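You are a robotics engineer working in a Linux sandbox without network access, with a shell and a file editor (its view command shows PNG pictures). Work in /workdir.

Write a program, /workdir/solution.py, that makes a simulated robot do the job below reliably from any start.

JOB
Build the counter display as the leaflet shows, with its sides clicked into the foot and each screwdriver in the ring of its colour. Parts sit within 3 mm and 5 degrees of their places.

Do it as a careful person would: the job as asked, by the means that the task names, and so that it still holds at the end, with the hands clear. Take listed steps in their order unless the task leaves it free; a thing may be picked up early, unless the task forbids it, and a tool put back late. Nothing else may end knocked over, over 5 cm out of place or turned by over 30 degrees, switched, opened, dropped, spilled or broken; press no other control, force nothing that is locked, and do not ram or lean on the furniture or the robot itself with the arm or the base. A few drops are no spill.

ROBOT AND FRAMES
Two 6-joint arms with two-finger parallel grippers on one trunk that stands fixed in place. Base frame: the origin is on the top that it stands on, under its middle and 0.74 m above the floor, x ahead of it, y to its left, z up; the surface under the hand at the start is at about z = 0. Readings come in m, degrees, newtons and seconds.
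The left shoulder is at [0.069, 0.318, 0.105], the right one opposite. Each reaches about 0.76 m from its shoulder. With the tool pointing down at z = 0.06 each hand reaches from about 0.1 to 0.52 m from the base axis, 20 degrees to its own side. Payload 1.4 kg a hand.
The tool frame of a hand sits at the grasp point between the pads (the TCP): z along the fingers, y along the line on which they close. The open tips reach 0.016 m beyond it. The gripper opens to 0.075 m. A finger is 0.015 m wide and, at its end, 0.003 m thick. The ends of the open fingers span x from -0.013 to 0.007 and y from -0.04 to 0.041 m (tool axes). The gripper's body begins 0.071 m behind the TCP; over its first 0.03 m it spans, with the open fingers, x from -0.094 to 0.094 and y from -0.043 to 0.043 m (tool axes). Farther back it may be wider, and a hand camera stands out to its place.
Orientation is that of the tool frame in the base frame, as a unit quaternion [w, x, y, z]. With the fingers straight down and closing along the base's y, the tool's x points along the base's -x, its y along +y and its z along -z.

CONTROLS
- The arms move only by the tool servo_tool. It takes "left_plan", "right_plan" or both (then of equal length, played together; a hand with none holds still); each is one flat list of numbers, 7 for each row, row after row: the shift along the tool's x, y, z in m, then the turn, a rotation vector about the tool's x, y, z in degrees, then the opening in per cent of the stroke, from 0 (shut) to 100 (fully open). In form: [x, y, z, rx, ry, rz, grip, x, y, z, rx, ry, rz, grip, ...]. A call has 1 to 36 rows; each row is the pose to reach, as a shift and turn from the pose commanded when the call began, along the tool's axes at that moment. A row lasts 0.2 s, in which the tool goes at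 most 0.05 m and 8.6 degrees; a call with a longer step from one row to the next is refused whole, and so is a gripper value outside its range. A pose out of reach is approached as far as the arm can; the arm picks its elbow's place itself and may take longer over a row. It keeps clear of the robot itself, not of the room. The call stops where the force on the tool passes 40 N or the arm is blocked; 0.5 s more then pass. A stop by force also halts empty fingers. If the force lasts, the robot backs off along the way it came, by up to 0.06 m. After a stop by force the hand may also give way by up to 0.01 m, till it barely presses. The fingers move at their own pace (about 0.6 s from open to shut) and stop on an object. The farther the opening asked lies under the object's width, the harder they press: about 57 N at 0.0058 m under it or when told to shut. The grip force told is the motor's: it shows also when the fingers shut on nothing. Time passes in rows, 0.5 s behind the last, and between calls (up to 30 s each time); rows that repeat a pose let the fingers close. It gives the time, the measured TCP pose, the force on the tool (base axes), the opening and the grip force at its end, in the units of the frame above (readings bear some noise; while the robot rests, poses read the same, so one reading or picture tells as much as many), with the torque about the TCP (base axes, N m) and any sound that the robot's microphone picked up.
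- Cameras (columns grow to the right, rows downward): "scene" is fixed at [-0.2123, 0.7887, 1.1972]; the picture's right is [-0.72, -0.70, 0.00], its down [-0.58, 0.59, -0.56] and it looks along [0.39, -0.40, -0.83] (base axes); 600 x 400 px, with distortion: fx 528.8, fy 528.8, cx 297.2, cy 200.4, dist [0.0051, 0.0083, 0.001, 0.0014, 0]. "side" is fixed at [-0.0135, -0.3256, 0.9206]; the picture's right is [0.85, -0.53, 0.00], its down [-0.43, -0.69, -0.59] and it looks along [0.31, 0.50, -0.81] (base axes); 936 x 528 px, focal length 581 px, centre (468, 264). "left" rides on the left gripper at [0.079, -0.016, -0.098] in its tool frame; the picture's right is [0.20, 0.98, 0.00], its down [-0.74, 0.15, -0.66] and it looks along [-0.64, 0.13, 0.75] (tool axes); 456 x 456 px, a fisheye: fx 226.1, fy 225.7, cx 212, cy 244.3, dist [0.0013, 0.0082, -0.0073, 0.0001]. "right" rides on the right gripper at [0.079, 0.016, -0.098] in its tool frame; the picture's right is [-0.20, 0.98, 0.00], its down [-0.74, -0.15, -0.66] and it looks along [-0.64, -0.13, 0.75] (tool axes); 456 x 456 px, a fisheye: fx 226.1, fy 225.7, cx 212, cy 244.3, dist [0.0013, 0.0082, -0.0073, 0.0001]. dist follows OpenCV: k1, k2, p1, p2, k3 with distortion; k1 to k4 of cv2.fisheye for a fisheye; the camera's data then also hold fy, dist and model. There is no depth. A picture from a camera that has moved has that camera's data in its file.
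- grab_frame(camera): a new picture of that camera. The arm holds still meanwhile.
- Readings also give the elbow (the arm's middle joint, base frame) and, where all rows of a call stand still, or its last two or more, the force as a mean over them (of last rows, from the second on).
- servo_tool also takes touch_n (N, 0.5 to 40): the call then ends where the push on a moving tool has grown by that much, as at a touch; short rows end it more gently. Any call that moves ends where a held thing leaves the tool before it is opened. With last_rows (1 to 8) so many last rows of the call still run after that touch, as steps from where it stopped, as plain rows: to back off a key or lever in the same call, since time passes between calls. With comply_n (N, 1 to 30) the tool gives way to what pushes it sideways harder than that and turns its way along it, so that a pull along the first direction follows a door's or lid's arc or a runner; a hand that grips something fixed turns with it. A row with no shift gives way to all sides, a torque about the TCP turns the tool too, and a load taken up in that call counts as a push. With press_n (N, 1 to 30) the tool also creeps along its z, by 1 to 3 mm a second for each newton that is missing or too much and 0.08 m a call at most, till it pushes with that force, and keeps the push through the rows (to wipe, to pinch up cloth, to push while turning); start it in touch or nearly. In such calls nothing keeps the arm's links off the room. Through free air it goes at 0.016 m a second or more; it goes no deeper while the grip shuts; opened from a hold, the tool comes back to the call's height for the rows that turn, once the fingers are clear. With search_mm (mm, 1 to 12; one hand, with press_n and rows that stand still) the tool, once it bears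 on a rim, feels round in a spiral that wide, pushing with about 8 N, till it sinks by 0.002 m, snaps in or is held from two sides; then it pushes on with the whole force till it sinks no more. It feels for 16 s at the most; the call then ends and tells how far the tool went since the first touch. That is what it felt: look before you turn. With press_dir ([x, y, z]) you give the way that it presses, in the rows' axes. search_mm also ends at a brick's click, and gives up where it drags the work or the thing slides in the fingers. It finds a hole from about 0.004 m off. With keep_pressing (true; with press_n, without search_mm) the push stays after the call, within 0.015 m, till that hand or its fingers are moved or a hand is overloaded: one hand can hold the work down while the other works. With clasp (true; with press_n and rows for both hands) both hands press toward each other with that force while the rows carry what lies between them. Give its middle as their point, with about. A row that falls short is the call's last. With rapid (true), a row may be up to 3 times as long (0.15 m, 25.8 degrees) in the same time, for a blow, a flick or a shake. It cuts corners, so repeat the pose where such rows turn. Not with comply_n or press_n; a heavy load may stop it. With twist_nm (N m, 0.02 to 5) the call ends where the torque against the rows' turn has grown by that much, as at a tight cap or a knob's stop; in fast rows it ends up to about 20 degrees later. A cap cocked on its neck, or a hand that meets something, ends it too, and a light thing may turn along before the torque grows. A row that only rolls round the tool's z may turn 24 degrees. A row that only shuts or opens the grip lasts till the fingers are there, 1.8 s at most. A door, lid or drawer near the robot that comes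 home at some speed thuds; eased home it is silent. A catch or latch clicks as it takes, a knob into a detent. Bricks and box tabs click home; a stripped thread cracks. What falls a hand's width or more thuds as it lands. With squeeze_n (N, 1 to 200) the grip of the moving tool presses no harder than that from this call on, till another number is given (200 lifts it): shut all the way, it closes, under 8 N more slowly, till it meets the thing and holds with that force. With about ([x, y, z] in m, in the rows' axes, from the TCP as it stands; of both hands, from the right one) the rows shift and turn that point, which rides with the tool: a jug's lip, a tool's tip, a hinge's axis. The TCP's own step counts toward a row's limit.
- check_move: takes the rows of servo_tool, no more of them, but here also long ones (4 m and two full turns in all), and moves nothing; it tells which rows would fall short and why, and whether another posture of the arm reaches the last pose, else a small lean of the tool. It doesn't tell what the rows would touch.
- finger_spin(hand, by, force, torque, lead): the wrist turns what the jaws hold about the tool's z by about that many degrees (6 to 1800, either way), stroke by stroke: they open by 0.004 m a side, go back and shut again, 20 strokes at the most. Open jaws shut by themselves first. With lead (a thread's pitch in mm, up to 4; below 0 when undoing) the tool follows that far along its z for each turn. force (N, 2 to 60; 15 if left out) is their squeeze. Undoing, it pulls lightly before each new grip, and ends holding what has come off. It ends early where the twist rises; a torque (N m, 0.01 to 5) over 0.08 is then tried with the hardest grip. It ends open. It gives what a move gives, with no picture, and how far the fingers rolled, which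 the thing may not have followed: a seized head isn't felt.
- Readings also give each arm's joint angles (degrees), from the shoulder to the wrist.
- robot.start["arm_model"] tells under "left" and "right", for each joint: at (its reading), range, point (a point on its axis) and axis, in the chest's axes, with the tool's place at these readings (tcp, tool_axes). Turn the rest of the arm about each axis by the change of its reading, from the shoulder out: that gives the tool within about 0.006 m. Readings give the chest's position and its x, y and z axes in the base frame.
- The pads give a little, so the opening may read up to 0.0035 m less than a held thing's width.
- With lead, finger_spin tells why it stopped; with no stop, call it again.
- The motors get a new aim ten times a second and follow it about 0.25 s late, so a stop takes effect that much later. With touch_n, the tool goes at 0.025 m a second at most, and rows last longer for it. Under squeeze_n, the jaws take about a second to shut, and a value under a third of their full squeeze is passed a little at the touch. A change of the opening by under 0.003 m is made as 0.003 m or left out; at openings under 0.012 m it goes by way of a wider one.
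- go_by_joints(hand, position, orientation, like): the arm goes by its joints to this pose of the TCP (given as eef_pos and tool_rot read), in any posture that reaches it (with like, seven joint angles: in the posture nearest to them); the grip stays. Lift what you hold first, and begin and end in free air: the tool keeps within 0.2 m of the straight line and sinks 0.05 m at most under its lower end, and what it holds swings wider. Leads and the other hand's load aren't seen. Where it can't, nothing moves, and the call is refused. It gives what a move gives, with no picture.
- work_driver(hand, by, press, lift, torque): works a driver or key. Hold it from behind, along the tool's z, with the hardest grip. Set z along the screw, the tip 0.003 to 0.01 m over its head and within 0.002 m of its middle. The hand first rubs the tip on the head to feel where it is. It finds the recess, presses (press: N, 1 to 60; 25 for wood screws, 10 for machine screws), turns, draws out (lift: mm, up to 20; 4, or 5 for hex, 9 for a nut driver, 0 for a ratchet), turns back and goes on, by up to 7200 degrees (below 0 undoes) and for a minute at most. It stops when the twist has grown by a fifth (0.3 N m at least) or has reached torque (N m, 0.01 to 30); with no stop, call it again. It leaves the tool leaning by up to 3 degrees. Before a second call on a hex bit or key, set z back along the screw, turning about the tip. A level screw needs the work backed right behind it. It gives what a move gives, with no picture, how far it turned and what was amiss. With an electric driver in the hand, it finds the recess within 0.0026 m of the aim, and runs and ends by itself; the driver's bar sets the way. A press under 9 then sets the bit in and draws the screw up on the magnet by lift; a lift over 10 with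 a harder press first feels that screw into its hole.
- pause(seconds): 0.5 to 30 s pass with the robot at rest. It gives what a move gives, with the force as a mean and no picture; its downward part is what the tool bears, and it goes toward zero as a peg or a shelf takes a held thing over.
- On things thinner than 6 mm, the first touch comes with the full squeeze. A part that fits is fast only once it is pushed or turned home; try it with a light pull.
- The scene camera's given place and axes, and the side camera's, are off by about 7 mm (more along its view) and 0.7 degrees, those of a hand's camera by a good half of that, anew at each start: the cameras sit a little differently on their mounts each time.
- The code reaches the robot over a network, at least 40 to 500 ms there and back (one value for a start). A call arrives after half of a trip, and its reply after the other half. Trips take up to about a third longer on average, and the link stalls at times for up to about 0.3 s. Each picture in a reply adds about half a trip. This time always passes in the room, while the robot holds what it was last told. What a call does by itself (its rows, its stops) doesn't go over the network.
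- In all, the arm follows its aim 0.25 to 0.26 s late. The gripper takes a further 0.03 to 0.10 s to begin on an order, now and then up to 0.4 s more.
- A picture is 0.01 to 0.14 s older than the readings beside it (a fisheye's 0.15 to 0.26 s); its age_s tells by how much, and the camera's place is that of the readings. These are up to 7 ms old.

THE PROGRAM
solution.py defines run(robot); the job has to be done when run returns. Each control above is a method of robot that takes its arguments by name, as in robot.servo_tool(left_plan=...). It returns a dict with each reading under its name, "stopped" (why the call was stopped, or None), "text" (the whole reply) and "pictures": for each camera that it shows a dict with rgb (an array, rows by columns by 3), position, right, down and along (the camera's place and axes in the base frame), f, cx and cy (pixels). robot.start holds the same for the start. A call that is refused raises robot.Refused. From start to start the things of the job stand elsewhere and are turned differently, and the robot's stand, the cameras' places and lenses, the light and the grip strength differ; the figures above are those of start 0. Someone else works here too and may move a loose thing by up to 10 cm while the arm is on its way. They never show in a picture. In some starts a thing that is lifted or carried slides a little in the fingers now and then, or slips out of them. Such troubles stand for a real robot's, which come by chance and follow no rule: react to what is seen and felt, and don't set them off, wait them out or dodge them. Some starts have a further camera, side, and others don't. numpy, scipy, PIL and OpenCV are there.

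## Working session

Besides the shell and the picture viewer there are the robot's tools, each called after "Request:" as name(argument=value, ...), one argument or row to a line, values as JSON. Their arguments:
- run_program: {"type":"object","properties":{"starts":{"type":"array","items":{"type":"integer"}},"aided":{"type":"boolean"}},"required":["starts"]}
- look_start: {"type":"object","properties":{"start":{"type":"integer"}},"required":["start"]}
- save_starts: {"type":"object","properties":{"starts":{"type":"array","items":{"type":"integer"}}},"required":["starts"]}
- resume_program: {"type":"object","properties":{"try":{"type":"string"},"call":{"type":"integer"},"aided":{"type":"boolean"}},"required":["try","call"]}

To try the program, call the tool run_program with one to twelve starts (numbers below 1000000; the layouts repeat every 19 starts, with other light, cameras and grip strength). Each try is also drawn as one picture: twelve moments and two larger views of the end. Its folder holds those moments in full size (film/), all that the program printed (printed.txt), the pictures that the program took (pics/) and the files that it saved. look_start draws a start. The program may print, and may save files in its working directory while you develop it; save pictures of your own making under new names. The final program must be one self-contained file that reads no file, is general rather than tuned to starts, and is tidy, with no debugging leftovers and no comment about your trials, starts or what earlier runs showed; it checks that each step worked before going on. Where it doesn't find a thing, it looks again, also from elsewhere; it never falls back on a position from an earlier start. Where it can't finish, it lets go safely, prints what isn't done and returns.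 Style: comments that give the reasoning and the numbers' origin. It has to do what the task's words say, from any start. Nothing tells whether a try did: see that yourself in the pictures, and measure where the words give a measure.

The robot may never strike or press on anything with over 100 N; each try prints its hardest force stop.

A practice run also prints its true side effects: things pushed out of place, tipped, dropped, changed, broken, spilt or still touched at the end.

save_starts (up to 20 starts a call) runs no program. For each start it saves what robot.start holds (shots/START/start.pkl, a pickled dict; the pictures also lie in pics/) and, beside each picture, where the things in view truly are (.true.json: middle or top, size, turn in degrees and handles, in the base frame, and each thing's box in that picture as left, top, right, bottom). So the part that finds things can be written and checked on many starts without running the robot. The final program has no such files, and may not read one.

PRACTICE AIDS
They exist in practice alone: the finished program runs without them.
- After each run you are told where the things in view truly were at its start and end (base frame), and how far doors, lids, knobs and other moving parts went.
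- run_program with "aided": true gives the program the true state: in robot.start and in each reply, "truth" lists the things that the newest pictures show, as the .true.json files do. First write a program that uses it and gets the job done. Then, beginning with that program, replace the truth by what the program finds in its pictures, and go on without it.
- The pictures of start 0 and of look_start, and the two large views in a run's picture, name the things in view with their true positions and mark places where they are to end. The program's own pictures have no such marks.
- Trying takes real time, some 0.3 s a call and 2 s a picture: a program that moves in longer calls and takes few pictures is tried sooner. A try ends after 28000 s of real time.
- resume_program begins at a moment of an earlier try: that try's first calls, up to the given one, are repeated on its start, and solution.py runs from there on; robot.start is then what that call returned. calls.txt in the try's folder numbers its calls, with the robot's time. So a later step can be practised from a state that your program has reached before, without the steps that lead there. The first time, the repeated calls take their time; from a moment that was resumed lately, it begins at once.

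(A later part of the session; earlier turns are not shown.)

```bash
cd /workdir; cat src/f_grasps.py
```

```text
# ---------------------------------------------------------------------------------------------
# Ways to hold each part, and the choice among them
# ---------------------------------------------------------------------------------------------

TIP_REACH, TIP_FRONT = 0.016, 0.007   # the fingers' ends in the tool's z and x
LENS = (0.079, 0, -0.098)             # the hand's camera in the tool's axes
LET_GO = 0.011                        # so much wider than a thing the fingers open to lay it down
GOOD = 0.35   # a rating (see Space.rate) that leaves room for the errors of a real grip
BUILD_X, BUILD_HEADING = 0.33, -4   # the foot's x and heading at which the arms reach all of the display best


class Holds:
    """Tool poses in a thing's axes, each with a cost. `width` is the thing's between the pads,
    `opening` the fingers' on the way in, `lift` how far up it is free, `back` how far the hand
    draws back till the fingers are clear of it."""

    def __init__(self, poses, costs, width, opening, lift, back):
        self.poses, self.costs = poses, costs
        self.width, self.opening, self.lift, self.back = width, opening, lift, back


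def tilted(degrees):
    """Fingers down, then tilted toward +x; the camera is on the side of -x."""
    return turn(1, -degrees) @ DOWN


def tip_depth(tilt):
    """How far the fingers' ends lie under the TCP."""
    return TIP_REACH * np.cos(np.radians(tilt)) + TIP_FRONT * np.abs(np.sin(np.radians(tilt)))


def foot_holds():
    """By the 15 mm wall between a slot and the end. 11 mm deep, the finger in the slot is 6 mm thick."""
    end, way, tilt = grid([-1, 1], [0, 180], [-30, -15, 0, 15, 30])
    poses = shift(0, end * 0.1225, 0.015 + tip_depth(tilt)) @ turn(2, way) @ tilted(tilt)
    return Holds(poses, np.abs(tilt) / 100, 0.015, 0.021, 0.0, 0.03)


def side_holds():
    """By the upper step, right over the tab, so that the push for the click goes straight."""
    x, z, tilt = grid([-0.005, 0.003, 0.012, 0.02], [0.08, 0.088, 0.096], np.arange(10, 56, 5))
    costs = np.abs(tilt - 30) / 60 + np.abs(x) * 10 + (z > 0.09) * 0.15
    return Holds(shift(x, 0, z) @ tilted(tilt), costs, 0.009, 0.032, 0.03, 0.04)


def rail_holds(lower, narrow):
    """Across its width, with the tips just over the table. The lower rail ends 10 mm before the upper
    one, where a finger is 12 to 18 mm thick: it is taken less deep, with the fingers' thick backs raised.
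    The narrow holds get into a gap of 10 mm, or take an end that sticks out."""
    y, way, tilt = grid(np.arange(-5 - 2 * narrow, 6 + 2 * narrow) * 0.015, [-90, 90],
                        [-5, 5, 15, 25] if lower else np.arange(-30, 41, 10))
    # Gripped a little toward the camera's far end, both slots are in the picture.
    costs = np.abs(y + 0.015 * np.sign(way)) * 8 + np.abs(tilt) / (40 if lower else 100)
    poses = shift(0, y, (0.006 if lower or narrow else 0.003) + tip_depth(tilt)) @ turn(2, way) @ tilted(tilt)
    return Holds(poses, costs, 0.04, 0.045 if narrow else 0.058, 0.025, 0.025)


def sign_holds():
    """By its upper edge or its ends. Off the middle, its weight twists it in the pads."""
    y, z, way, tilt = grid(np.arange(-0.11, 0.111, 0.02), [0.058, 0.078, 0.098], [-90, 90], np.arange(-30, 101, 10))
    # The fingers reach at most 45 mm in over an edge, and don't lie along one.
    along = np.sign(way) * np.sin(np.radians(tilt))
    depth = np.minimum((0.11 - z) / np.maximum(np.cos(np.radians(tilt)), 1e-3), (0.13 + y * np.sign(along)) / (np.abs(along) + 1e-3))
    keep = (depth < 0.045) & ((z < 0.09) | (np.abs(tilt) < 75))
    return Holds((shift(0, y, z) @ turn(2, way) @ tilted(tilt))[keep], np.abs(y[keep]) * 3, 0.005, 0.032, 0.042, 0.06)


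def astride(shape, places, opening):
    """Tool poses astride a lying driver at these places along it, with the tips 2 mm over the table.
    Beside something tall the hand also leans sideways. Gives each one's place, tilt and lean, too."""
    along, way, tilt, lean = grid(places, [0, 180], [-46, -33, -20, -10, 0, 10, 20, 27, 33, 46], [0, -13, 13, -26, 26])
    height = 0.002 + tip_depth(tilt) * np.cos(np.radians(lean)) + (opening / 2 + 0.002) * np.abs(np.sin(np.radians(lean)))
    lying = (shift(-along, 0, 0.0125) @ turn(0, lean) @ turn(1, -tilt)
             @ up((height - 0.0125) / np.cos(np.radians(tilt))) @ turn(2, way) @ DOWN)
    return inverse(shape.stances[0][0]) @ lying, along, tilt, lean


def driver_holds(shape):
    """By the handle's thick part, across the corners that stand out as it lies. The steepest tilts
    are for the very end of an arm's reach."""
    poses, along, tilt, lean = astride(shape, [0.031] if shape.butt < 0.08 else [0.055, 0.071], 0.044)
    # The fingers should point toward the tip, so that the hand slopes down when the driver is
    # upright, and the handle should not hide the shaft from the hand's camera.
    eyes = carry(poses, LENS)
    covered = np.clip(0.0125 * eyes[:, 2] / (eyes[:, 0] - 0.0125) / shape.shaft, 0, 1)
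    costs = (np.abs(tilt - 23) / 100 + np.abs(along - 0.55 * shape.butt) * 5 + np.abs(lean) / 25 + 0.5 * covered ** 2
             + (np.abs(tilt) > 40) + (np.abs(lean) > 20))
    return Holds(poses, costs, 0.027, 0.044, 0.03, 0.035)


def shaft_holds(shape):
    """For a driver whose handle lies against something: beside the thin shaft there is room for the
    fingers. They stay 2 mm off the handle, and behind the blade."""
    poses, along, tilt, lean = astride(shape, -np.arange(0.014, shape.shaft - 0.012, 0.012)[:4], 0.016)
    spheres = arm_spheres(0.016)[-1]
    clear = (box_distance(carry(poses, spheres[:, :3]) - shape.boxes[0, 0], shape.boxes[0, 1]) - spheres[:, 3]).min(1) > 0.002
    return Holds(poses[clear], (np.abs(tilt) / 100 + np.abs(lean) / 50 - 5 * along)[clear], 0.0055, 0.016, 0.03, 0.035)


def holds_for(thing, narrow=False):
    if thing.name in DRIVERS:
        return shaft_holds(thing.shape) if narrow else driver_holds(thing.shape)
    if thing.name in RINGS:
        return rail_holds(thing.name == "two-hole rail", narrow)
    return sign_holds() if thing.name == "sign" else side_holds()


def up(height):
    return shift(z=height)


def worth(*ratings):
    """Ratings of the stages of one plan as one number: mostly the worst counts."""
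    least = np.minimum.reduce(np.broadcast_arrays(*ratings))
    return np.where(least > 0, least + sum(ratings) / (2 * len(ratings)), -np.inf)


def footprint(thing, levels):
    """Points round a thing that lies on each of these level poses, just clear of what it lies on."""
    outline = np.unique(carry(thing.shape.stances[0][0], thing.shape.skin(0.02))[:, :2].round(4), axis=0)
    return carry(levels, np.c_[outline, np.full(len(outline), 0.013)])


def floor_room(world, points, ignore):
    """The room round each set of points in a stack, the arms left aside."""
    return Space(world, world.arms["left"], 0, ignore=ignore, others=False).distance(points, np.zeros(points.shape[1]))


def free_spots(world, thing):
    """Level poses on the table where the thing could lie, the nearest first."""
    rng, count = world.rng, 1500
    level = thing.place() @ inverse(thing.shape.stances[0][0])
    here = [*level[:2, 3], heading(level[:3, 0])]
    low, high = [0.095, world.breadth[0], -np.inf], [0.48, world.breadth[1], np.inf]
    rows = np.vstack([np.clip(here + rng.normal(size=(count, 3)) * [0.05, 0.05, 20], low, high),
                      rng.uniform([*low[:2], here[2] - 180], [*high[:2], here[2] + 180], (count, 3))])
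    rows = rows[np.argsort(np.linalg.norm((rows - here) * [1, 1, 0.002], axis=1))]
    levels = shift(rows[:, 0], rows[:, 1]) @ turn(2, rows[:, 2])
    return levels[floor_room(world, footprint(thing, levels), [thing]) > 0.012]


def turning_way(world):
    """A way for the foot to slide till it faces the robot: to a pivot, round it, and on to where the
    arms can build. Gives its poses, and for each loose part in that way the poses where it could lie."""
    foot, rng, count = world.things["foot"], world.rng, 3000
    loose = [thing for thing in world.known() if thing.name in (*RINGS, *DRIVERS)]
    here = np.tile([*foot.place()[:2, 3], heading(foot.place()[:3, 0])], (count, 1))
    pivot = here + rng.normal(size=(count, 3)) * [0.04, 0.04, 0]
    end = np.minimum(pivot, 0.38) * [0, 1, 0] + [BUILD_X, 0, BUILD_HEADING] + rng.normal(size=(count, 3)) * [0.012, 0.02, 2]
    corners = [here, pivot, np.c_[pivot[:, :2], end[:, 2]], end]
    rows = np.concatenate([np.linspace(a, b, steps + 1, axis=1)[:, 1:] for a, b, steps in
                           zip(corners, corners[1:], (3, int(abs(here[0, 2]) / 10) + 1, 3))], 1)
    ways = shift(rows[..., 0], rows[..., 1]) @ turn(2, rows[..., 2])
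    points = footprint(foot, ways).reshape(count, -1, 3)
    room = floor_room(world, points, [foot, *loose])
    gaps = np.array([thing.distance(points).min(1) for thing in loose])
    blocking = gaps < 0.004
    length = sum(np.linalg.norm((b - a)[:, :2], axis=1) for a, b in zip(corners, corners[1:]))
    # A part that has to be laid aside counts as much as 25 mm of room.
    scores = (np.minimum(room, np.where(blocking, FAR, gaps).min(0)) + room - 0.025 * blocking.sum(0)
              - 0.05 * length - 0.2 * np.abs(end[:, 0] - BUILD_X) - (room < 0.004))
    spots = {thing: free_spots(world, thing) for thing in loose}
    for _ in range(40):
        best, asides = scores.argmax(), {}
        if room[best] < 0.004:
            break
        way = np.concatenate([[foot.place()], ways[best]])
        for thing, blocks in zip(loose, blocking):
            if blocks[best]:
                swept = carry(way[0] @ inverse(way), footprint(thing, spots[thing]).reshape(-1, 3))
                clear = foot.distance(swept).min(0).reshape(len(spots[thing]), -1).min(1, initial=FAR) > 0.015
                asides[thing] = spots[thing][clear][:30] @ thing.shape.stances[0][0]
                scores[blocks] -= 0.003 * (not clear.any())
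        if all(map(len, asides.values())):
            return way, asides
        scores[best] = -1
    raise Trouble("there is no room to turn the foot")


class Planner:
    """Rates the ways to bring one thing to one of its goals (true poses), coming down from `rise`
    over it. Where no hold serves from end to end, a panel changes hands, and a rail or a driver is
    laid down on the way and taken anew."""

    def __init__(self, world, thing, goals, rise, ignore=(), narrow=False):
        self.world, self.thing, self.holds = world, thing, holds_for(thing, narrow)
        self.goals, self.rise, self.ignore = goals, rise, [thing, *ignore]
        self.arms = list(world.arms.values())
        self.fits = self.clear_of_itself()
        # By arm and hold: how it would do at the best of the goals.
        self.wanted = np.array([np.minimum(self.places(arm, self.holds.poses).max(1), self.fits) for arm in self.arms])

    def space(self, arm, width, **options):
        return Space(self.world, arm, width, others=False, **{"ignore": [self.thing], **options})

    def places(self, arm, holds):
        """Ratings by hold and goal."""
        tools = (self.goals @ holds[:, None]).reshape(-1, 4, 4)
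        space = self.space(arm, self.holds.width + 0.008, ignore=self.ignore)
        return space.rate(up(self.rise) @ tools, tools, up(self.rise / 2) @ tools,
                          tools @ shift(z=-self.holds.back)).reshape(len(holds), -1)

    def picks(self, arm, places, holds, opening=None):
        """Ratings for taking the thing up or laying it down, by hold and place."""
        tools = (places @ holds[:, None]).reshape(-1, 4, 4)
        return self.space(arm, opening or self.holds.opening).rate(
            tools, tools @ shift(z=-self.holds.back), up(self.holds.lift) @ tools, need=0.001).reshape(len(holds), -1)

    def clear_of_itself(self):
        """Ratings of the room between the hand's body and the thing, by hold."""
        spheres = self.space(self.arms[0], self.holds.opening).spheres[-1]
        spheres, boxes = spheres[spheres[:, 2] < -0.07], self.thing.shape.boxes
        points = carry(self.holds.poses, spheres[:, :3])[:, :, None] - boxes[:, 0]
        return np.minimum(((box_distance(points, boxes[:, 1]).min(2) - spheres[:, 3]).min(1) - 0.002) / 0.008, 1)

    def pick(self):
        """The arm and hold to take the thing with. Holds like those tried before come last."""
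        holds, costs = self.holds, np.tile(self.holds.costs, (len(self.arms), 1))
        for arm, hold in self.thing.tried:
            far, turned = gap(hold, holds.poses)
            costs[self.arms.index(arm)] += 0.08 + 0.25 * np.exp(-(far / 0.03) ** 2 - (turned / 15) ** 2)
        picks = np.array([np.minimum(self.picks(arm, self.thing.place(), holds.poses)[:, 0], self.fits) for arm in self.arms])
        scores = worth(picks, self.wanted) - costs
        if self.thing.tried or np.minimum(picks, self.wanted).flat[scores.argmax()] < GOOD:
            onward = self.relayed() if self.thing.name in IN_REST else self.set_aside(picks)
            later = np.where(self.wanted > 0, holds.costs, np.inf).min()   # the last hold is still to be paid for
            scores = np.maximum(scores, worth(picks, onward) - costs - later - 0.5)
        if not np.isfinite(scores.max()):
            raise Trouble(f"no hand can take the {self.thing.name} where it is")
        arm, hold = np.unravel_index(scores.argmax(), scores.shape)
        return self.arms[arm], holds.poses[hold]

    def set_aside(self, picks):
        """Ratings by arm and hold for laying the thing on a better spot."""
        spots, ratings = self.spots()
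        onward = np.zeros(picks.shape)
        for k, arm in enumerate(self.arms):
            best = np.argsort(self.holds.costs - worth(picks[k]))[:20]
            onward[k, best] = np.minimum(self.picks(arm, spots, self.holds.poses[best]), ratings).max(1, initial=0)
        return onward

    def spots(self):
        """Free places on the table and on the rest, each rated by how well the thing could go on from there."""
        world, thing, holds, rng = self.world, self.thing, self.holds, self.world.rng
        on_rest = (world.things["rest"].place() @ shift(rng.uniform(-0.06, 0.06, 60), rng.uniform(-0.03, 0.06, 60), REST_TOP * MM)
                   @ turn(2, rng.choice([0, 180], 60) + rng.uniform(-20, 20, 60)))
        on_table = free_spots(world, thing)
        spots = np.concatenate([on_table[::len(on_table) // 250 + 1],
                                on_rest[floor_room(world, footprint(thing, on_rest), [thing]) > 0.012]]) @ thing.shape.stances[0][0]
        ratings = np.zeros(len(spots))
        for arm, wanted in zip(self.arms, self.wanted):
            best = np.argsort(holds.costs - worth(wanted))[:12]
            picks = np.minimum(self.picks(arm, spots, holds.poses[best]), wanted[best, None])
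            ratings = np.maximum(ratings, (picks / (1 + 0.7 * holds.costs[best, None])).max(0))
        order = np.argsort(-ratings)[:100]
        return spots[order], ratings[order]

    def spot(self):
        """Where the hand that holds the thing should lay it down."""
        (spots, ratings), arm = self.spots(), self.thing.parent
        # If the thing has slid deeper between the fingers, it drops the last millimetres.
        scores = worth(self.picks(arm, up(0.005) @ spots, inverse(self.thing.pose)[None], arm.width + LET_GO)[0],
                       np.maximum(ratings, 0.01))
        if not len(spots) or not np.isfinite(scores.max()):
            raise Trouble(f"no place to lay the {self.thing.name} down")
        return spots[scores.argmax()]

    def relayed(self):
        """Ratings by arm and hold for bringing the thing to a goal through one or two changes of hand."""
        holds = self.holds
        apart = np.minimum(hands_apart(holds.poses, holds.poses), self.fits) * (1 - 0.5 * holds.costs)
        once = np.minimum(apart, self.wanted[::-1, None]).max(2)
        return np.maximum(once, 0.6 * np.minimum(apart, once[::-1, None]).max(2))

    def meeting(self, giver, taker):
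        """The posture in which one hand should hold the thing out, and the other's hold."""
        world, holds, k = self.world, self.holds, self.arms.index(taker)
        given = inverse(self.thing.pose)
        onward = np.maximum(self.wanted[k], 0.6 * self.relayed()[k])
        scores = worth(onward, self.fits, hands_apart(given[None], holds.poses)[0]) - holds.costs
        centre = np.array([0.32, 0, 0.28])
        postures = postures_toward(giver, centre, 40000)
        poses = giver.tool(postures) @ self.thing.pose
        middles = carry(poses, self.thing.shape.boxes[:, 0].mean(0))
        keep = np.flatnonzero((np.abs(middles - centre) < [0.12, 0.18, 0.12]).all(1))[:1500]
        stages = [poses[keep] @ given @ shift(z=-back) for back in (0, holds.back)]
        keep = keep[self.space(giver, holds.opening, load=(self.thing, self.thing.pose)).rate(*stages, need=0.02) > 0.8]
        for hold in holds.poses[np.argsort(-scores)[:min(30, np.isfinite(scores).sum())]]:
            stages = [poses[keep] @ hold @ shift(z=-back) for back in (0, holds.back + 0.02)]
            rated = self.space(taker, holds.opening).rate(*stages, need=0.02)
            for j in np.argsort(-rated)[:min(6, (rated > 0.8).sum())]:
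                space = Space(world, taker, holds.opening, other_joints=postures[keep[j]], ignore=[self.thing])
                if space.rate(*(stage[[j]] for stage in stages), need=0.008)[0] > 0.5:
                    return postures[keep[j]], hold
        raise Trouble(f"no way to hand the {self.thing.name} over")


def hands_apart(first, second):
    """Ratings of the room between two hands on one panel, for each pair of holds."""
    x, z, radii = np.array([(-2, 4, 15), (-15, -22, 24), (-30, -48, 36), (-72, -72, 28), (-15, -80, 26),
                            (-44, -120, 33), (-44, -166, 38), (30, -126, 15), (79, -105, 30)]).T * MM
    centres = np.c_[x, 0 * x, z]
    points = carry(second, centres).astype(np.float32)
    gaps = [(np.linalg.norm(points[:, :, None] - own, axis=-1) - radii - radii[:, None]).min((1, 2))
            for own in carry(first, centres).astype(np.float32)]
    # The wrists can't turn far enough for hands that point right at each other.
    facing = np.degrees(np.arccos(np.clip(first[:, :3, 2] @ second[:, :3, 2].T, -1, 1)))
    return np.minimum(np.minimum((np.array(gaps) - 0.015) / 0.025, (135 - facing) / 25), 1)


def postures_toward(arm, point, count):
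    """Random postures, clear of the joints' limits, that reach roughly toward a point."""
    joints = arm.world.rng.uniform([-55, -40, 30, -40, -60, -100], [55, 70, 140, 80, 60, 100], (count, 6))
    joints[:, 0] += heading(point - arm.base[:3, 3])
    return joints[arm.room(joints) > 6]


def plan_view(world, arm, points, facing, others=(None,)):
    """A posture from which the hand's camera shows the points from near by, as nearly against the
    direction `facing` as it can, and clear of these postures of the other arm. Gives a score, too."""
    spaces = [Space(world, arm, arm.width, other_joints=joints, berth=0.01) for joints in others]
    room = join(*(other.boxes() for other in world.arms.values() if other is not arm), world.boxes())
    joints, views = postures_toward(arm, points.mean(0), 20000), [(0, arm.read_joints)]
    for scatter in (8, 4, 0):
        eyes = arm.tool(joints) @ arm.camera.pose
        local = carry(inverse(eyes), points)
        distance = np.linalg.norm(local, axis=-1)
        square = np.clip(unit(eyes[:, :3, 3] - points.mean(0)) @ facing, 0, 0.9)
        scores = square ** 2 / np.maximum(distance.mean(1), 0.2) * ((local[..., 2] / distance).min(1) > 0.68)
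        best = np.argsort(-scores * (arm.room(joints) > 6))[:800]
        for space in spaces:
            best = best[space.clearance(joints[best]) > FAR - MM]
        views += [(scores[k] * (1 - hidden(eyes[k, :3, 3], points, join(room, arm.boxes(joints[k]))).mean()) ** 4, joints[k])
                  for k in best[:120]]
        views.sort(key=lambda view: -view[0])
        joints = np.repeat([view[1] for view in views[:10]], 200, 0)
        joints = joints + scatter * world.rng.normal(size=joints.shape)
    return views[0]
```

```bash
cd /workdir; grep -v "^  look\|bear\|     in hand\|checkpoint\|seen\|found" runs/067_start153/log.txt | cut -c1-150 | sed -n 1,90p; ls runs/067_start153/*.ck; ls runs/067_start153 | head -20
```

```text
 FOOT MOVED
   foot [327. 372.  -0.] -6 [4.6 3.2 0.1 0.  0.  0.6]
   rest [292.  81.  -0.] -7 [3.8 3.2 0.1 0.  0.  0.5]
   leaflet [517. 376.   3.] 0 [4.1 3.9 2.1 0.3 0.3 0.5]
   sign [283.  12.   4.] 83 [3.2 3.9 0.3 0.1 0.3 0.5]
   first [261. 156.  25.] -8 [3.8 3.2 0.2 0.1 0.1 0.5]
   second [252.  86.  25.] -7 [3.8 3.2 0.2 0.2 0.1 0.6]
   three [460. 354.   0.] -180 [4.5 3.6 0.1 0.  0.  0.5]
   two [134. 549.   0.] 177 [5.6 3.6 0.1 0.  0.  0.5]
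   yellow [383. 545.  13.] 0 [0.2 3.3 5.7 0.6 0.2 1.1]
   blue [400. 696.  12.] 1 [0.2 3.4 6.8 0.7 0.3 1.5]
   red [374. 610.  12.] 2 [0.2 3.3 6.1 0.6 0.2 1.2]
   orange [233. 679.  13.] -90 [0.3 6.7 3.4 0.7 0.5 1.5]
   green [212. 498.  13.] -83 [0.2 5.4 3.2 0.6 0.3 1.1]
   left [-0.25 -0.09 -0.19  0.75  0.39  0.31  0.    0.08  0.07  0.34  0.71  0.59] [ 3.58  2.97 -0.21 -0.12 -0.45 -0.02]
   right [ 0.37 -0.14 -0.19  1.01  1.35  1.05  0.    0.06  0.1   0.4   0.67  0.62] [ 2.93 -0.57 -0.55 -0.1  -0.36 -0.  ]
 OUTLOOK 1.0
INSTALL first side t 99.2 call 34
 OUTLOOK 1.0
 PICK first side left at [ 3.  0. 88.] z [ 0.5   0.   -0.87] x [-0.87  0.   -0.5 ]
   clamp w 0.0085 [-0.   0.  -0.4  0.  -0.   0. ]
   call 66 None snap F [-0.2, 0.6, 14.9] w 0.0085
     confirm [-0.1  0.5  0.4] rot [ 0.  -0.1  0.2]
 DONE first side [-0.  0. -0.] rot [ 0. -0. -0.]
INSTALL second side t 185.9 call 71
 PICK second side left at [ 3.  0. 88.] z [ 0.5   0.   -0.87] x [-0.87  0.   -0.5 ]
   clamp w 0.0085 [ 0.7  0.  -0.7  0.  -0.2  0. ]
   call 106 None snap F [-0.2, 1.2, 14.7] w 0.0085
     confirm [0.2 0.  0.6] rot [ 0.1 -0.1  0.2]
 DONE second side [ 0.  0. -0.] rot [ 0.  0. -0.]
INSTALL three-hole rail t 277.6 call 111
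 PICK three-hole rail left at [ 0. 45. 20.] z [-0.    0.5  -0.87] x [-0.    0.87  0.5 ]
   clamp w 0.0395 [-0.3  0.   0.2 -0.  -0.4 -0. ]
     confirm [ 0.1  0.1  0.7 -0.1  0.1  1.4] rot [0.2 0.2 0.1]
 DONE three-hole rail [ 0. -0. -0.  0. -0. -0.] rot [0. 0. 0.]
INSTALL two-hole rail t 373.3 call 153
 PICK two-hole rail left at [ 0.  0. 23.] z [-0.    0.09 -1.  ] x [-0.    1.    0.09]
   clamp w 0.0393 [ 0.2  0.  -0.8  0.  -0.3 -0. ]
     confirm [-0.3 -0.  -0.1 -0.4 -0.   0.1] rot [0.  0.2 0. ]
 DONE two-hole rail [ 0.  0.  0.  0. -0.  0.] rot [-0. -0.  0.]
INSTALL sign t 466.2 call 191
 PICK sign left at [  0. -10.  78.] z [ 0.   -0.34 -0.94] x [-0.    0.94 -0.34]
   clamp w 0.0045 [ 0.5  0.  -0.3  0.  -0.3  0. ]
 MEET [-32.  -1.  90.  51.  42.  51.] at [  0. -90.  58.] z [0. 1. 0.] x [ 0.  0. -1.]
   clamp w 0.0045 [-0.6  0.  -0.8  0.  -0.2  0. ]
     refit sign
install: the right arm was held up 16 mm from its aim
INSTALL sign t 583.2 call 239
 FOOT MOVED
     refit sign
     refit sign
 FOOT MOVED
install: the foot has been moved
INSTALL sign t 631.2 call 259
 MEET [ 54. -24.  95.  31.   4. -68.] at [  0. -10.  98.] z [ 0.    0.34 -0.94] x [-0.   -0.94 -0.34]
 FOOT MOVED
   clamp w 0.0045 [-0.   0.  -0.5 -0.  -0.2 -0. ]
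install: no way to hand the sign over
INSTALL sign t 690.0 call 285
install: no way to hand the sign over
INSTALL sign t 694.1 call 287
install: no way to hand the sign over
INSTALL sign t 698.1 call 289
install: no way to hand the sign over
INSTALL sign t 702.5 call 291
install: no way to hand the sign over
INSTALL sign t 706.5 call 293
install: no way to hand the sign over
put_down: the sign does not go in
put_down: the sign does not go in
Not done: sign, yellow driver, blue driver, red driver, orange driver, green driver
runs/067_start153/first.ck
runs/067_start153/first_above.ck
runs/067_start153/first_in.ck
runs/067_start153/foot.ck
runs/067_start153/front.ck
runs/067_start153/second.ck
runs/067_start153/second_above.ck
runs/067_start153/second_in.ck
runs/067_start153/sign_above.ck
runs/067_start153/sign_in.ck
runs/067_start153/three.ck
runs/067_start153/three_above.ck
runs/067_start153/three_in.ck
runs/067_start153/two.ck
runs/067_start153/two_above.ck
runs/067_start153/two_in.ck
calls.txt
film
film.png
first.ck
first_above.ck
first_in.ck
foot.ck
front.ck
glide.txt
log.txt
look001.jpg
look001.pkl
look002.jpg
look002.pkl
look003.jpg
look003.pkl
look004.jpg
look004.pkl
look005.jpg
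look005.pkl
```

```bash
cd /workdir; cat dev/debug.py dev/lib.py dev/x21.py; cat src/d_planner.py
```

```text
# ---- development only ----
import pickle, time, sys
np.set_printoptions(precision=2, suppress=True, linewidth=200)
import builtins
def print(*a, **k):
    t = ' '.join(map(str, a))
    with open('log.txt', 'a') as f: f.write(t + '\n')
    if not t.startswith((' ', 'checkpoint', 'INSTALL')): builtins.print(f'[{COUNT[0]}]', t[:170])
def mmdeg(T): return to_step(T) * [1e3, 1e3, 1e3, 57.3, 57.3, 57.3]
def draw(picture, sights, scale=2, gamma=.8):
    im = (255 * (picture.data['rgb'] / 255.) ** gamma).astype('uint8')[..., ::-1]
    im = cv2.resize(im, None, fx=scale, fy=scale, interpolation=cv2.INTER_CUBIC)
    eye = picture.camera.place()
    for s in sights:
        px, _ = s.project(eye)
        ok = (np.abs(((s.found - px) * s.normals).sum(1)) < 1.2) & (s.clear > .2)
        for p, o in zip(px, ok):
            q = ((p + .5) * scale - 1).round().astype(int)
            if 0 <= q[0] < im.shape[1] - 1 and 0 <= q[1] < im.shape[0] - 1: im[q[1]:q[1] + 2, q[0]:q[0] + 2] = (0, 255, 0) if o else (0, 0, 255)
    return im
def short(n): return n.replace('-hole rail', '').replace(' driver', '').replace(' side', '')
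_look, _snap, _play = Worker.look, Worker.snap, Worker.play
COUNT = [0, 0]
def snap(self, name):
    COUNT[1] += 1
    return _snap(self, name)
def look(self, name, picture=None, ignore=()):
    picture = picture or self.snap(name)
    before = picture.camera.place(); saved = self.world.save()
    out = _look(self, name, picture, ignore)
    COUNT[0] += 1
    print(f'  look {COUNT[0]} {name} c{COUNT[1]} t{LAST[0]["time"]:.0f}', mmdeg(inverse(before) @ picture.camera.place()).round(1),
          ' '.join(f'{short(t.name)}:{s.support:.2f}/{s.worth.sum():.0f}' for t, s in out[1].items()), flush=True)
    if SAVE:
        cv2.imwrite(f'look{COUNT[0]:03d}.jpg', draw(picture, out[1].values()), [cv2.IMWRITE_JPEG_QUALITY, 88])
        plain = ([{k: (('node', self.world.nodes.index(v)) if isinstance(v, Node) else v) for k, v in d.items() if k not in ('world', 'shape', 'tried')} for d in saved[0]], saved[1].astype('float32'))
        pickle.dump((name, picture.data, plain), open(f'look{COUNT[0]:03d}.pkl', 'wb'))
    return out
LAST = [{'time': 0}]
class Spy:
    def __init__(s, robot): s.robot, s.start, s.Refused = robot, robot.start, robot.Refused
    def grab_frame(s, **k): return s.robot.grab_frame(**k)
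    def servo_tool(s, **k):
        COUNT[1] += 1
        r = LAST[0] = s.robot.servo_tool(**k); h = list(k)[0][:-5]
        if r['stopped'] or r.get('heard'): print('   call', COUNT[1], r['stopped'], r.get('heard'), 'F', r[h + '_force'], 'w', r[h + '_width'])
        if 'out of reach' in r['text']: print('   SHORT', COUNT[1], len(k[h + '_plan']) // 7, r['text'].split('as far as the arm can:')[1].split('\n')[0])
        return r
_init = Worker.__init__
def init(self, robot):
    if hasattr(robot, 'Refused'): pickle.dump(dict(robot.start), open('start.pkl', 'wb'))
    _init(self, Spy(robot) if hasattr(robot, 'Refused') else robot)
Worker.__init__ = init
def force(arm): return np.array(LAST[0][arm.name + '_force'])
_find = World.find
def find(self, picture, thing, low, high, mark=0):
    out = _find(self, picture, thing, low, high, mark)
    if out > mark: print('     found', short(thing.name), round(out, 2), (thing.place()[:3, 3] * 1e3).round())
    return out
World.find = find
Worker.look, Worker.snap = look, snap
SAVE = True
def show(self):
    for t in self.things.values():
        if t.pose is None: print('  ', t.name, 'MISSING'); continue
        p = t.place(); J = adjoint(inverse(p)) @ t.slope(); sd = np.sqrt(np.diag(J @ self.world.cover @ J.T)) * [1e3, 1e3, 1e3, 57, 57, 57]
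        print('  ', short(t.name), (p[:3, 3] * 1e3).round(0), round(float(heading(-p[:3, 2] if t.name in DRIVERS else p[:3, 0]))), sd.round(1))
    for a in self.arms.values(): print('  ', a.name, np.degrees(a.errors[:12]), a.errors[12:] * [1e3, 1e3, 1e3, 57, 57, 57])
def checkpoint(self, name):
    saved = self.world.save()
    plain = ([{k: (('node', self.world.nodes.index(v)) if isinstance(v, Node) else v) for k, v in d.items() if k not in ('world', 'shape', 'tried')} for d in saved[0]], saved[1])
    pickle.dump((plain, self.grips, self.world.breadth), open(name + '.ck', 'wb')); print('checkpoint', name, 'call', COUNT[1], 'time', LAST[0]['time'])
def revive(world, plain):
    world.restore(([{k: (world.nodes[v[1]] if isinstance(v, tuple) and v[0] == 'node' else v) for k, v in d.items()} for d in plain[0]], plain[1].astype(float)))
def resume(cls, robot, run, name):
    import glob
    d = sorted(glob.glob(f'/workdir/runs/{run}*'), key=len)[0]
    class R: pass
    r = R(); r.start = pickle.load(open(f'{d}/start.pkl', 'rb'))
    self = cls(r); self.robot = Spy(robot); pickle.dump(r.start, open('start.pkl', 'wb'))
    plain, self.grips, self.world.breadth = pickle.load(open(f'{d}/{name}.ck', 'rb')); revive(self.world, plain)
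    return self
def wrapm(cls, name, before=None, after=None):
    old = getattr(cls, name)
    def new(self, *a, **k):
        if before: before(self, *a)
        out = old(self, *a, **k)
        if after: after(self, out, *a)
        return out
    new.__name__ = name; setattr(cls, name, new)
def holdtext(h): return f'at {(h[:3,3]*1e3).round(0)} z {h[:3,2]} x {h[:3,0]}'
wrapm(Planner, 'pick', None, lambda s, o: print(' PICK', s.thing.name, o[0].name, holdtext(o[1])))
wrapm(Planner, 'meeting', None, lambda s, o, *a: print(' MEET', o[0].round(), holdtext(o[1])))
wrapm(Handler, 'lay_down', lambda s, t, sp, h: print(' LAY', t.name, sp[:3, 3]))
wrapm(Handler, 'search', lambda s, t: print(' SEARCH', t.name))
def _cl(s, o, arm, t, hold, holds): s.hold0 = hold; print('   clamp w', arm.width, mmdeg(t.pose @ hold).round(1))
wrapm(Handler, 'clamp', None, _cl)
wrapm(Handler, 'inspect', None, lambda s, o, arm, *a: print('     in hand w', arm.width, mmdeg(s.held(arm).pose @ getattr(s, 'hold0', inverse(s.held(arm).pose))).round(1)))
wrapm(World, 'refit', None, lambda s, o, S, *a: o and print('     refit', S[0].thing.name))
SEAT = [None]
def seattext(): return str((SEAT[0].offsets() * 1e3).ravel().round(1)) + ' rot ' + str(mmdeg(inverse(SEAT[0].goal) @ inverse(SEAT[0].base.place()) @ SEAT[0].part.place())[3:].round(1))
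wrapm(Builder, 'insert', lambda s, seat: SEAT.__setitem__(0, seat))
def _in(s, seat): SEAT[0] = seat; print('INSTALL', seat.part.name, 't', LAST[0]['time'], 'call', COUNT[1])
def _done(s, o, seat): print(' DONE', seat.part.name, seattext()); checkpoint(s, short(seat.part.name))
wrapm(Builder, 'install', _in, _done)
wrapm(Worker, 'bear', None, lambda s, o, arm, tool, *f: SEAT[0] and SEAT[0].part.pose is not None and print('     bear', f, seattext(), 'F', force(arm)))
wrapm(Builder, 'face_front', None, lambda s, o: (show(s), checkpoint(s, 'front')))
wrapm(Builder, 'post', None, lambda s, o, seat: checkpoint(s, short(seat.part.name) + '_above'))
wrapm(Builder, 'sight_in', None, lambda s, o, seat: print('     seen', seattext()))
wrapm(Builder, 'confirm', None, lambda s, o, seat, *a: print('     confirm', seattext()))
wrapm(Builder, 'press', lambda s, *a: print(' PRESS', a[1]))
wrapm(Builder, 'review', lambda s: print(' REVIEW'), lambda s, o: print(' REVIEWED sign', (s.seats[4].offsets() * 1e3).ravel().round(1), [short(t.part.name) for t in s.seats if not t.done]))
wrapm(Builder, 'release', lambda s, seat: checkpoint(s, short(seat.part.name) + '_in'))
wrapm(World, 'find_near', None, lambda s, o, p, t, *a: o and t.name == 'foot' and print(' FOOT MOVED'))
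wrapm(Builder, 'slide', lambda s, way: print(' SLIDE', [(*(p[:2,3]*1e3).round().tolist(), round(heading(p[:3,0]))) for p in way[[0,3,-4,-1]]]), lambda s, o, way: print(' SLID', s.things['foot'].place()[:2,3]*1e3, heading(s.things['foot'].place()[:3,0])))
wrapm(Handler, 'examine', None, lambda s, o, arms, t, *a: t.name == 'foot' and print('     foot', t.place()[:2,3]*1e3, heading(t.place()[:3,0]).round(1), 'w', arms[0].width))
wrapm(Builder, 'drag', None, lambda s, o, arm, pose, hold: print('     drag', mmdeg(inverse(pose) @ arm.place() @ inverse(hold)).round(1), round(s.friction, 1), force(arm)))
wrapm(Builder, 'outlook', None, lambda s, o, *a: print(' OUTLOOK', round(o, 2)))
wrapm(Builder, 'set_foot', None, lambda s, o: checkpoint(s, 'foot'))

_glide = Worker.glide
def glide(self, arm, reads, slack, onward=False):
    far, turned = gap(np.array([arm.aim, *reads[:-1]]), np.array(reads)); way = np.maximum(far, 0.003 * turned).sum()
    q0, aim0, rec = arm.read_joints, arm.aim, []
    def spy(a, r, *b, **k):
        _play(self, a, r, *b, **k); rec.append((arm.read, arm.read_joints, force(arm)))
    self.play = spy
    try: _glide(self, arm, reads, slack, onward)
    finally:
        del self.play
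        if rec:
            with open('glide.txt', 'a') as f:
                f.write(' '.join(f'{v:.2f}' for v in [COUNT[1], arm.name == 'right', way * 1e3, slack * 1e3, len(rec) - 1, *((rec[0][0] - reads[-1])[:3, 3] * 1e3), *q0, *solve_joints(arm.base, aim0)[0], *solve_joints(arm.base, reads[-1])[0], *rec[0][1], *rec[0][2], *gap(arm.command, arm.read) * np.array([1e3, 1])]) + '\n')
Worker.glide = glide
import time,glob,pickle,json,sys,os
src=''.join(open(f).read()+'\n\n' for f in sorted(glob.glob('/workdir/src/*.py')))
open('/tmp/sol_all.py','w').write(src)
exec(compile(src,'/tmp/sol_all.py','exec'))
np.set_printoptions(precision=2,suppress=True,linewidth=170)
def start(s): return pickle.load(open(f'/workdir/shots/{s}/start.pkl','rb'))
def truth(s):
    out=[]
    for k in (s,(s+19)%38):
        for f in sorted(glob.glob(f'/workdir/shots/{k}/pics/*.true.json')):
            if k!=s and False: continue
            for t in json.load(open(f))['things']:
                if not any(o['name']==t['name'] and np.abs(np.subtract(o['centre'],t['centre'])).max()<.02 for o in out): out.append(t)
        break
    return out
def true_poses(tr):
    P={};sides=[]
    for t in tr:
        n=t['name'];c=np.array(t['centre']);y=t['yaw']
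        if n=='display foot': P['foot']=shift(c[0],c[1],0)@turn(2,y+90)
        elif n.endswith('rail'): P[n]=shift(c[0],c[1],c[2]-.007)@turn(2,y+90)
        elif n=='slotted panel rest': P['rest']=shift(c[0],c[1],0)@turn(2,y+90)
        elif n=='display sign': P['sign']=shift(c[0],c[1],c[2]-.055)@turn(2,y+90)
        elif n=='stepped display side': sides.append(shift(c[0],c[1],c[2]-.076)@turn(2,y+90))
        elif n.endswith('screwdriver') and n.split()[0]+' driver' in DRIVERS and t['size'][2] in (.096,.2):
            st='stubby' in n
            # tip heading = yaw-90
            P[n.split()[0]+' driver']=shift(c[0],c[1],.0125)@turn(2,y-90)@turn(1,-90)@shift(z=-.008 if st else 0)
    sides.sort(key=lambda p:-p[1,3])
    for n,p in zip(('first side','second side'),sides): P[n]=p
    return P
def draw(picture,sights,scale=2,gamma=.8):
    im=(255*(picture.data['rgb']/255.)**gamma).astype('uint8')[...,::-1]
    im=cv2.resize(im,None,fx=scale,fy=scale,interpolation=cv2.INTER_CUBIC)
    eye=picture.camera.place()
    for s in sights:
        px,_=s.project(eye)
        ok=np.ones(len(px),bool)
        if hasattr(s,'found'): ok=(np.abs(((s.found-px)*s.normals).sum(1))<1.2)&(s.clear>.2)
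        for p,o in zip(px,ok):
            q=((p+.5)*scale-.5).round().astype(int)
            if 0<=q[0]<im.shape[1] and 0<=q[1]<im.shape[0]: im[q[1],q[0]]=(0,255,0) if o else (0,0,255); 
            if scale>=2 and 0<=q[0]<im.shape[1]-1 and 0<=q[1]<im.shape[0]-1: im[q[1]:q[1]+2,q[0]:q[0]+2]=im[q[1],q[0]]
    return im
def tile(ims,cols,out):
    h=max(i.shape[0] for i in ims);w=max(i.shape[1] for i in ims)
    o=[np.pad(i,((0,h-i.shape[0]),(0,w-i.shape[1]),(0,0))) for i in ims]
    while len(o)%cols:o.append(o[0]*0)
    cv2.imwrite(out,np.vstack([np.hstack(o[i:i+cols]) for i in range(0,len(o),cols)]))
def truth(s):
    out=[]
    for k in (s%19,s%19+19):
        for f in sorted(glob.glob(f'/workdir/shots/{k}/pics/*.true.json')):
            for t in json.load(open(f))['things']:
                if not any(o['name']==t['name'] and np.abs(np.subtract(o['centre'],t['centre'])).max()<.03 for o in out): out.append(t)
    return out
def revive(world, plain):
    world.restore(([{k: (world.nodes[v[1]] if isinstance(v, tuple) and v[0] == 'node' else v) for k, v in d.items()} for d in plain[0]], plain[1].astype(float)))
def mmdeg(T): return to_step(T) * [1e3, 1e3, 1e3, 57.3, 57.3, 57.3]
class Fake:
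    def __init__(s,st): s.start=st
def rundir(run): return sorted(glob.glob('/workdir/runs/'+run+'*'),key=len)[0]
def load_look(run,k,w=None):
    d=rundir(run);s0=int(d.split('start')[1].split('_')[0])%38
    w=w or Builder(Fake(pickle.load(open(d+'/start.pkl','rb')) if os.path.exists(d+'/start.pkl') else start(s0)))
    name,data,plain=pickle.load(open(f'{d}/look{k:03d}.pkl','rb'));revive(w.world,plain)
    pic=Picture(w.world.cameras[name],data);pic.balance(pic.camera.place())
    return w,name,pic
def _follow(self, read):
    self.read = read; self.read_joints = solve_joints(self.base, read)[0]; self.aim = read
Arm.follow = _follow
def load_ck(run,name):
    d=rundir(run);w=Builder(Fake(pickle.load(open(d+'/start.pkl','rb'))))
    plain,w.grips,w.world.breadth=pickle.load(open(f'{d}/{name}.ck','rb'));revive(w.world,plain)
    return w
class Deaf(str):
    n = 0
    def __add__(s, o): return s
    def __contains__(s, k):
        Deaf.n += 1
        return Deaf.n > 10
def run(robot):
    self = resume(Builder, robot, '046_start90', 'crit')
    seat = SEAT[0] = self.seats[0]; seat.arm = seat.part.parent; seat.hand = seat.goal @ inverse(seat.part.pose)
    spot = seat.offsets().mean(0)[:2]
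    self.sink(seat, spot); self.sounds = Deaf(); self.click(seat, spot); self.sounds = ''; self.release(seat)
    print(self.insist(self.install, seat)); self.insist(self.withdraw)
# ---------------------------------------------------------------------------------------------
# Keeping clear of the room
# ---------------------------------------------------------------------------------------------

FAR = 0.03            # clearances beyond this don't matter
TRAVEL_GAP = 0.02     # the arm trails its aim and cuts corners by a centimetre or so
JOINT_REACH = np.array([0.35, 0.4, 0.35, 0.25, 0.17, 0.1]) * np.pi / 180   # m that the hand sweeps per degree
# Turret, upper arm and forearm as boxes (middle, half size). The robot keeps the hand's flanks farther
# from them than their size needs; check_move refuses about where these two spheres would touch.
OWN_LINKS = np.array([[(5, 0, -35), (45, 42, 70)], [(0, 0, 130), (35, 40, 150)], [(90, 0, 50), (110, 30, 40)]]) * MM
FLANKS = np.array([(-20, -87, -60, 18), (-20, 87, -60, 18)]) * MM


def fixtures(world, berth):
    """Boxes round the trunk, which is slimmest over its base, and over the neighbouring work, which
    is not looked at: its parts are under 65 mm high and its leaflets stand in line with ours."""
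    room = Shape()
    for front, side, low, high in ((50, 55, 0, 70), (38, 38, 70, 200), (50, 55, 200, 900)):
        room.box((-400, -side - berth / MM, low), (front + berth / MM, side + berth / MM, high))
    room.box((700, -1500, 0), (900, 1500, 900))
    for y in (-300, 300):
        room.box((24, y - 100, 0), (96, y + 100, 8))
        room.box((25, y - 35, 0), (95, y + 35, 140))
    for near, far, height in ((world.breadth[0] / MM - 45, -1500, 65), (world.breadth[1] / MM + 130, 1500, 40)):
        room.box((130, near, 0), (700, far, height))
        room.box((540, near, 0), (700, far, 280))
    return gather([(np.eye(4), room.boxes, 0)])


class Space:
    """The free room for one arm with the given opening. `load` is a thing and its pose in the hand.
    The other arm counts as it stands or at `other_joints`; it and the trunk count `berth` wider."""

    def __init__(self, world, arm, width, load=None, ignore=(), others=True, other_joints=None, berth=0.0):
        self.world, self.arm = world, arm
        self.spheres = arm_spheres(width)
        camera = arm.camera.pose @ shift(z=-0.012)
        self.spheres[-1] = np.vstack([self.spheres[-1], [*camera[:3, 3], 0.022]])
        if load:
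            skin = carry(load[1], load[0].shape.skin())   # it may have turned in the pads by 3 degrees
            self.spheres[-1] = np.vstack([self.spheres[-1], np.c_[skin, 0.05 * np.linalg.norm(skin, axis=1)]])
        boxes = [fixtures(world, berth), *(gather([(t.place(), t.shape.boxes, 0)]) for t in world.known()
                                    if not t.rides(arm) and t not in ignore)]
        for other in world.arms.values():
            if other is not arm:   # the robot keeps a hand about 65 mm from the other arm's base axis
                boxes.append((other.base[None], np.array([[0.068, 0.068, 0.105]]) + berth))
            if other is not arm and others:
                joints = other.read_joints if other_joints is None else other_joints
                lens = other.tool(joints) @ other.camera.pose @ shift(z=-0.012)
                poses, half = join(other.boxes(joints), (lens[None], np.full((1, 3), 0.025)))
                boxes.append((poses, half + berth))
        self.poses, self.half = join(*boxes)
        self.local = inverse(self.poses)
        self.bounds = (np.abs(self.poses[:, :3, :3]) @ self.half[..., None])[..., 0] + FAR

    def clearance(self, joints, low=False):
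        """The least distance to anything for each posture of a stack. A low hand may skim the table."""
        links = self.arm.links(joints)
        points = np.concatenate([carry(pose, spheres[:, :3]) for pose, spheres in zip(links[1:], self.spheres)], 1)
        radii = np.concatenate(self.spheres)[:, 3]
        out = np.minimum((points[..., 2] - radii).min(1) * (20 if low else 1), FAR)
        hand = np.vstack([self.spheres[-1], FLANKS])
        for link, (middle, half) in zip(links, OWN_LINKS):
            own = box_distance(carry(inverse(link) @ links[-1], hand[:, :3]) - middle, half) - hand[:, 3]
            out = np.minimum(out, own.min(1))
        return np.minimum(out, self.distance(points, radii))

    def distance(self, points, radii):
        """The least distance to the room's boxes for each set of spheres in a stack."""
        out = np.full(len(points), FAR)
        least, most = (points - radii[:, None]).min(1), (points + radii[:, None]).max(1)
        middles = self.poses[:, None, :3, 3]
        near = ((least < middles + self.bounds[:, None]) & (most > middles - self.bounds[:, None])).all(-1)
        for k in np.flatnonzero(near.any(1)):
            distance = box_distance(carry(self.local[k], points[near[k]]), self.half[k]) - radii
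            out[near[k]] = np.minimum(out[near[k]], distance.min(1))
        return out

    def rate(self, *stages, need=0.003):
        """How safely the hand can take true poses: up to 1, and under 0 where it can't. Each stage
        is a stack, and the worst stage counts."""
        out = np.ones(len(stages[0]))
        for tools in stages:
            for part in np.array_split(np.flatnonzero(out > 0), len(out) // 400 + 1):
                if len(part):
                    joints, room = self.arm.solve(tools[part])
                    out[part] = np.minimum(out[part], (room - 2) / 10)
                    joints, part = joints[out[part] > 0], part[out[part] > 0]
                if len(part):
                    out[part] = np.minimum(out[part], (self.clearance(joints, low=True) - need) / 0.008)
        return out

    def route(self, start, goal):
        """Postures from start to goal with free straight joint moves between them. Two trees of
        such moves grow from the ends till they meet; then the way is pulled taut."""
        ends, rng = np.array([start, goal]), self.world.rng
        gaps, room, gain = self.clearance(ends), min(self.arm.room(ends).min() - 1, 3), 0.12

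        def length(steps):
            return np.linalg.norm(steps * JOINT_REACH, axis=-1)

        def advance(a, b):
            """The postures from a toward b, as far as they are free, and whether that is all the way.
            Near its ends, a way only has to gain room step by step."""
            line = np.linspace(a, b, int(length(b - a) / 0.012) + 2)[1:]
            wanted = np.minimum((gaps - 0.002 + gain * length(line[:, None] - ends)).min(1), TRAVEL_GAP)
            free = np.logical_and.accumulate((self.clearance(line) > wanted) & (self.arm.room(line) > room))
            return line[free], free[-1]

        def grow(tree, target):
            """Each tree holds its postures, and for each the way to it from the root."""
            nodes, ways = tree
            near = length(np.array(nodes) - target).argmin()
            line, reached = advance(nodes[near], target)
            for node in line[::-1][::5][::-1]:
                nodes.append(node)
                ways.append([*ways[near], node])
            return reached

        trees = [([end], [[end]]) for end in ends]
        for k in range(4000):
            gain = 0.12 if k < 1000 else 0.04
            own, other = trees[k % 2], trees[1 - k % 2]
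            if k:
                about = own[0][rng.integers(len(own[0]))] if rng.uniform() < 0.5 else start + rng.uniform() * (goal - start)
                grow(own, about + rng.normal(size=6) * rng.choice([0.3, 1, 1.6]) * [20, 20, 20, 25, 25, 35])
            if grow(other, own[0][-1]):
                way = trees[0][1][-1] + trees[1][1][-1][-2::-1]
                break
        else:
            raise Trouble(f"no free way for the {self.arm.name} arm")
        for _ in range(100 * (len(way) > 2)):
            i, j = np.sort(rng.choice(len(way) - 1, 2, replace=False)) if len(way) > 2 else (0, 0)
            a, b = (way[n] + rng.choice([out, rng.uniform()]) * (way[n + 1] - way[n]) for n, out in ((i, 0), (j, 1)))
            shorter = [*way[:i + 1], a, b, *way[j + 1:]]
            shorter = [shorter[0], *(q for p, q in zip(shorter, shorter[1:]) if length(q - p) > 1e-9)]
            # Each corner costs a stop, which is worth about 50 mm of way.
            if (length(np.diff(shorter, axis=0)) + 0.05).sum() < (length(np.diff(way, axis=0)) + 0.05).sum() and advance(a, b)[1]:
                way = shorter
        return way
```

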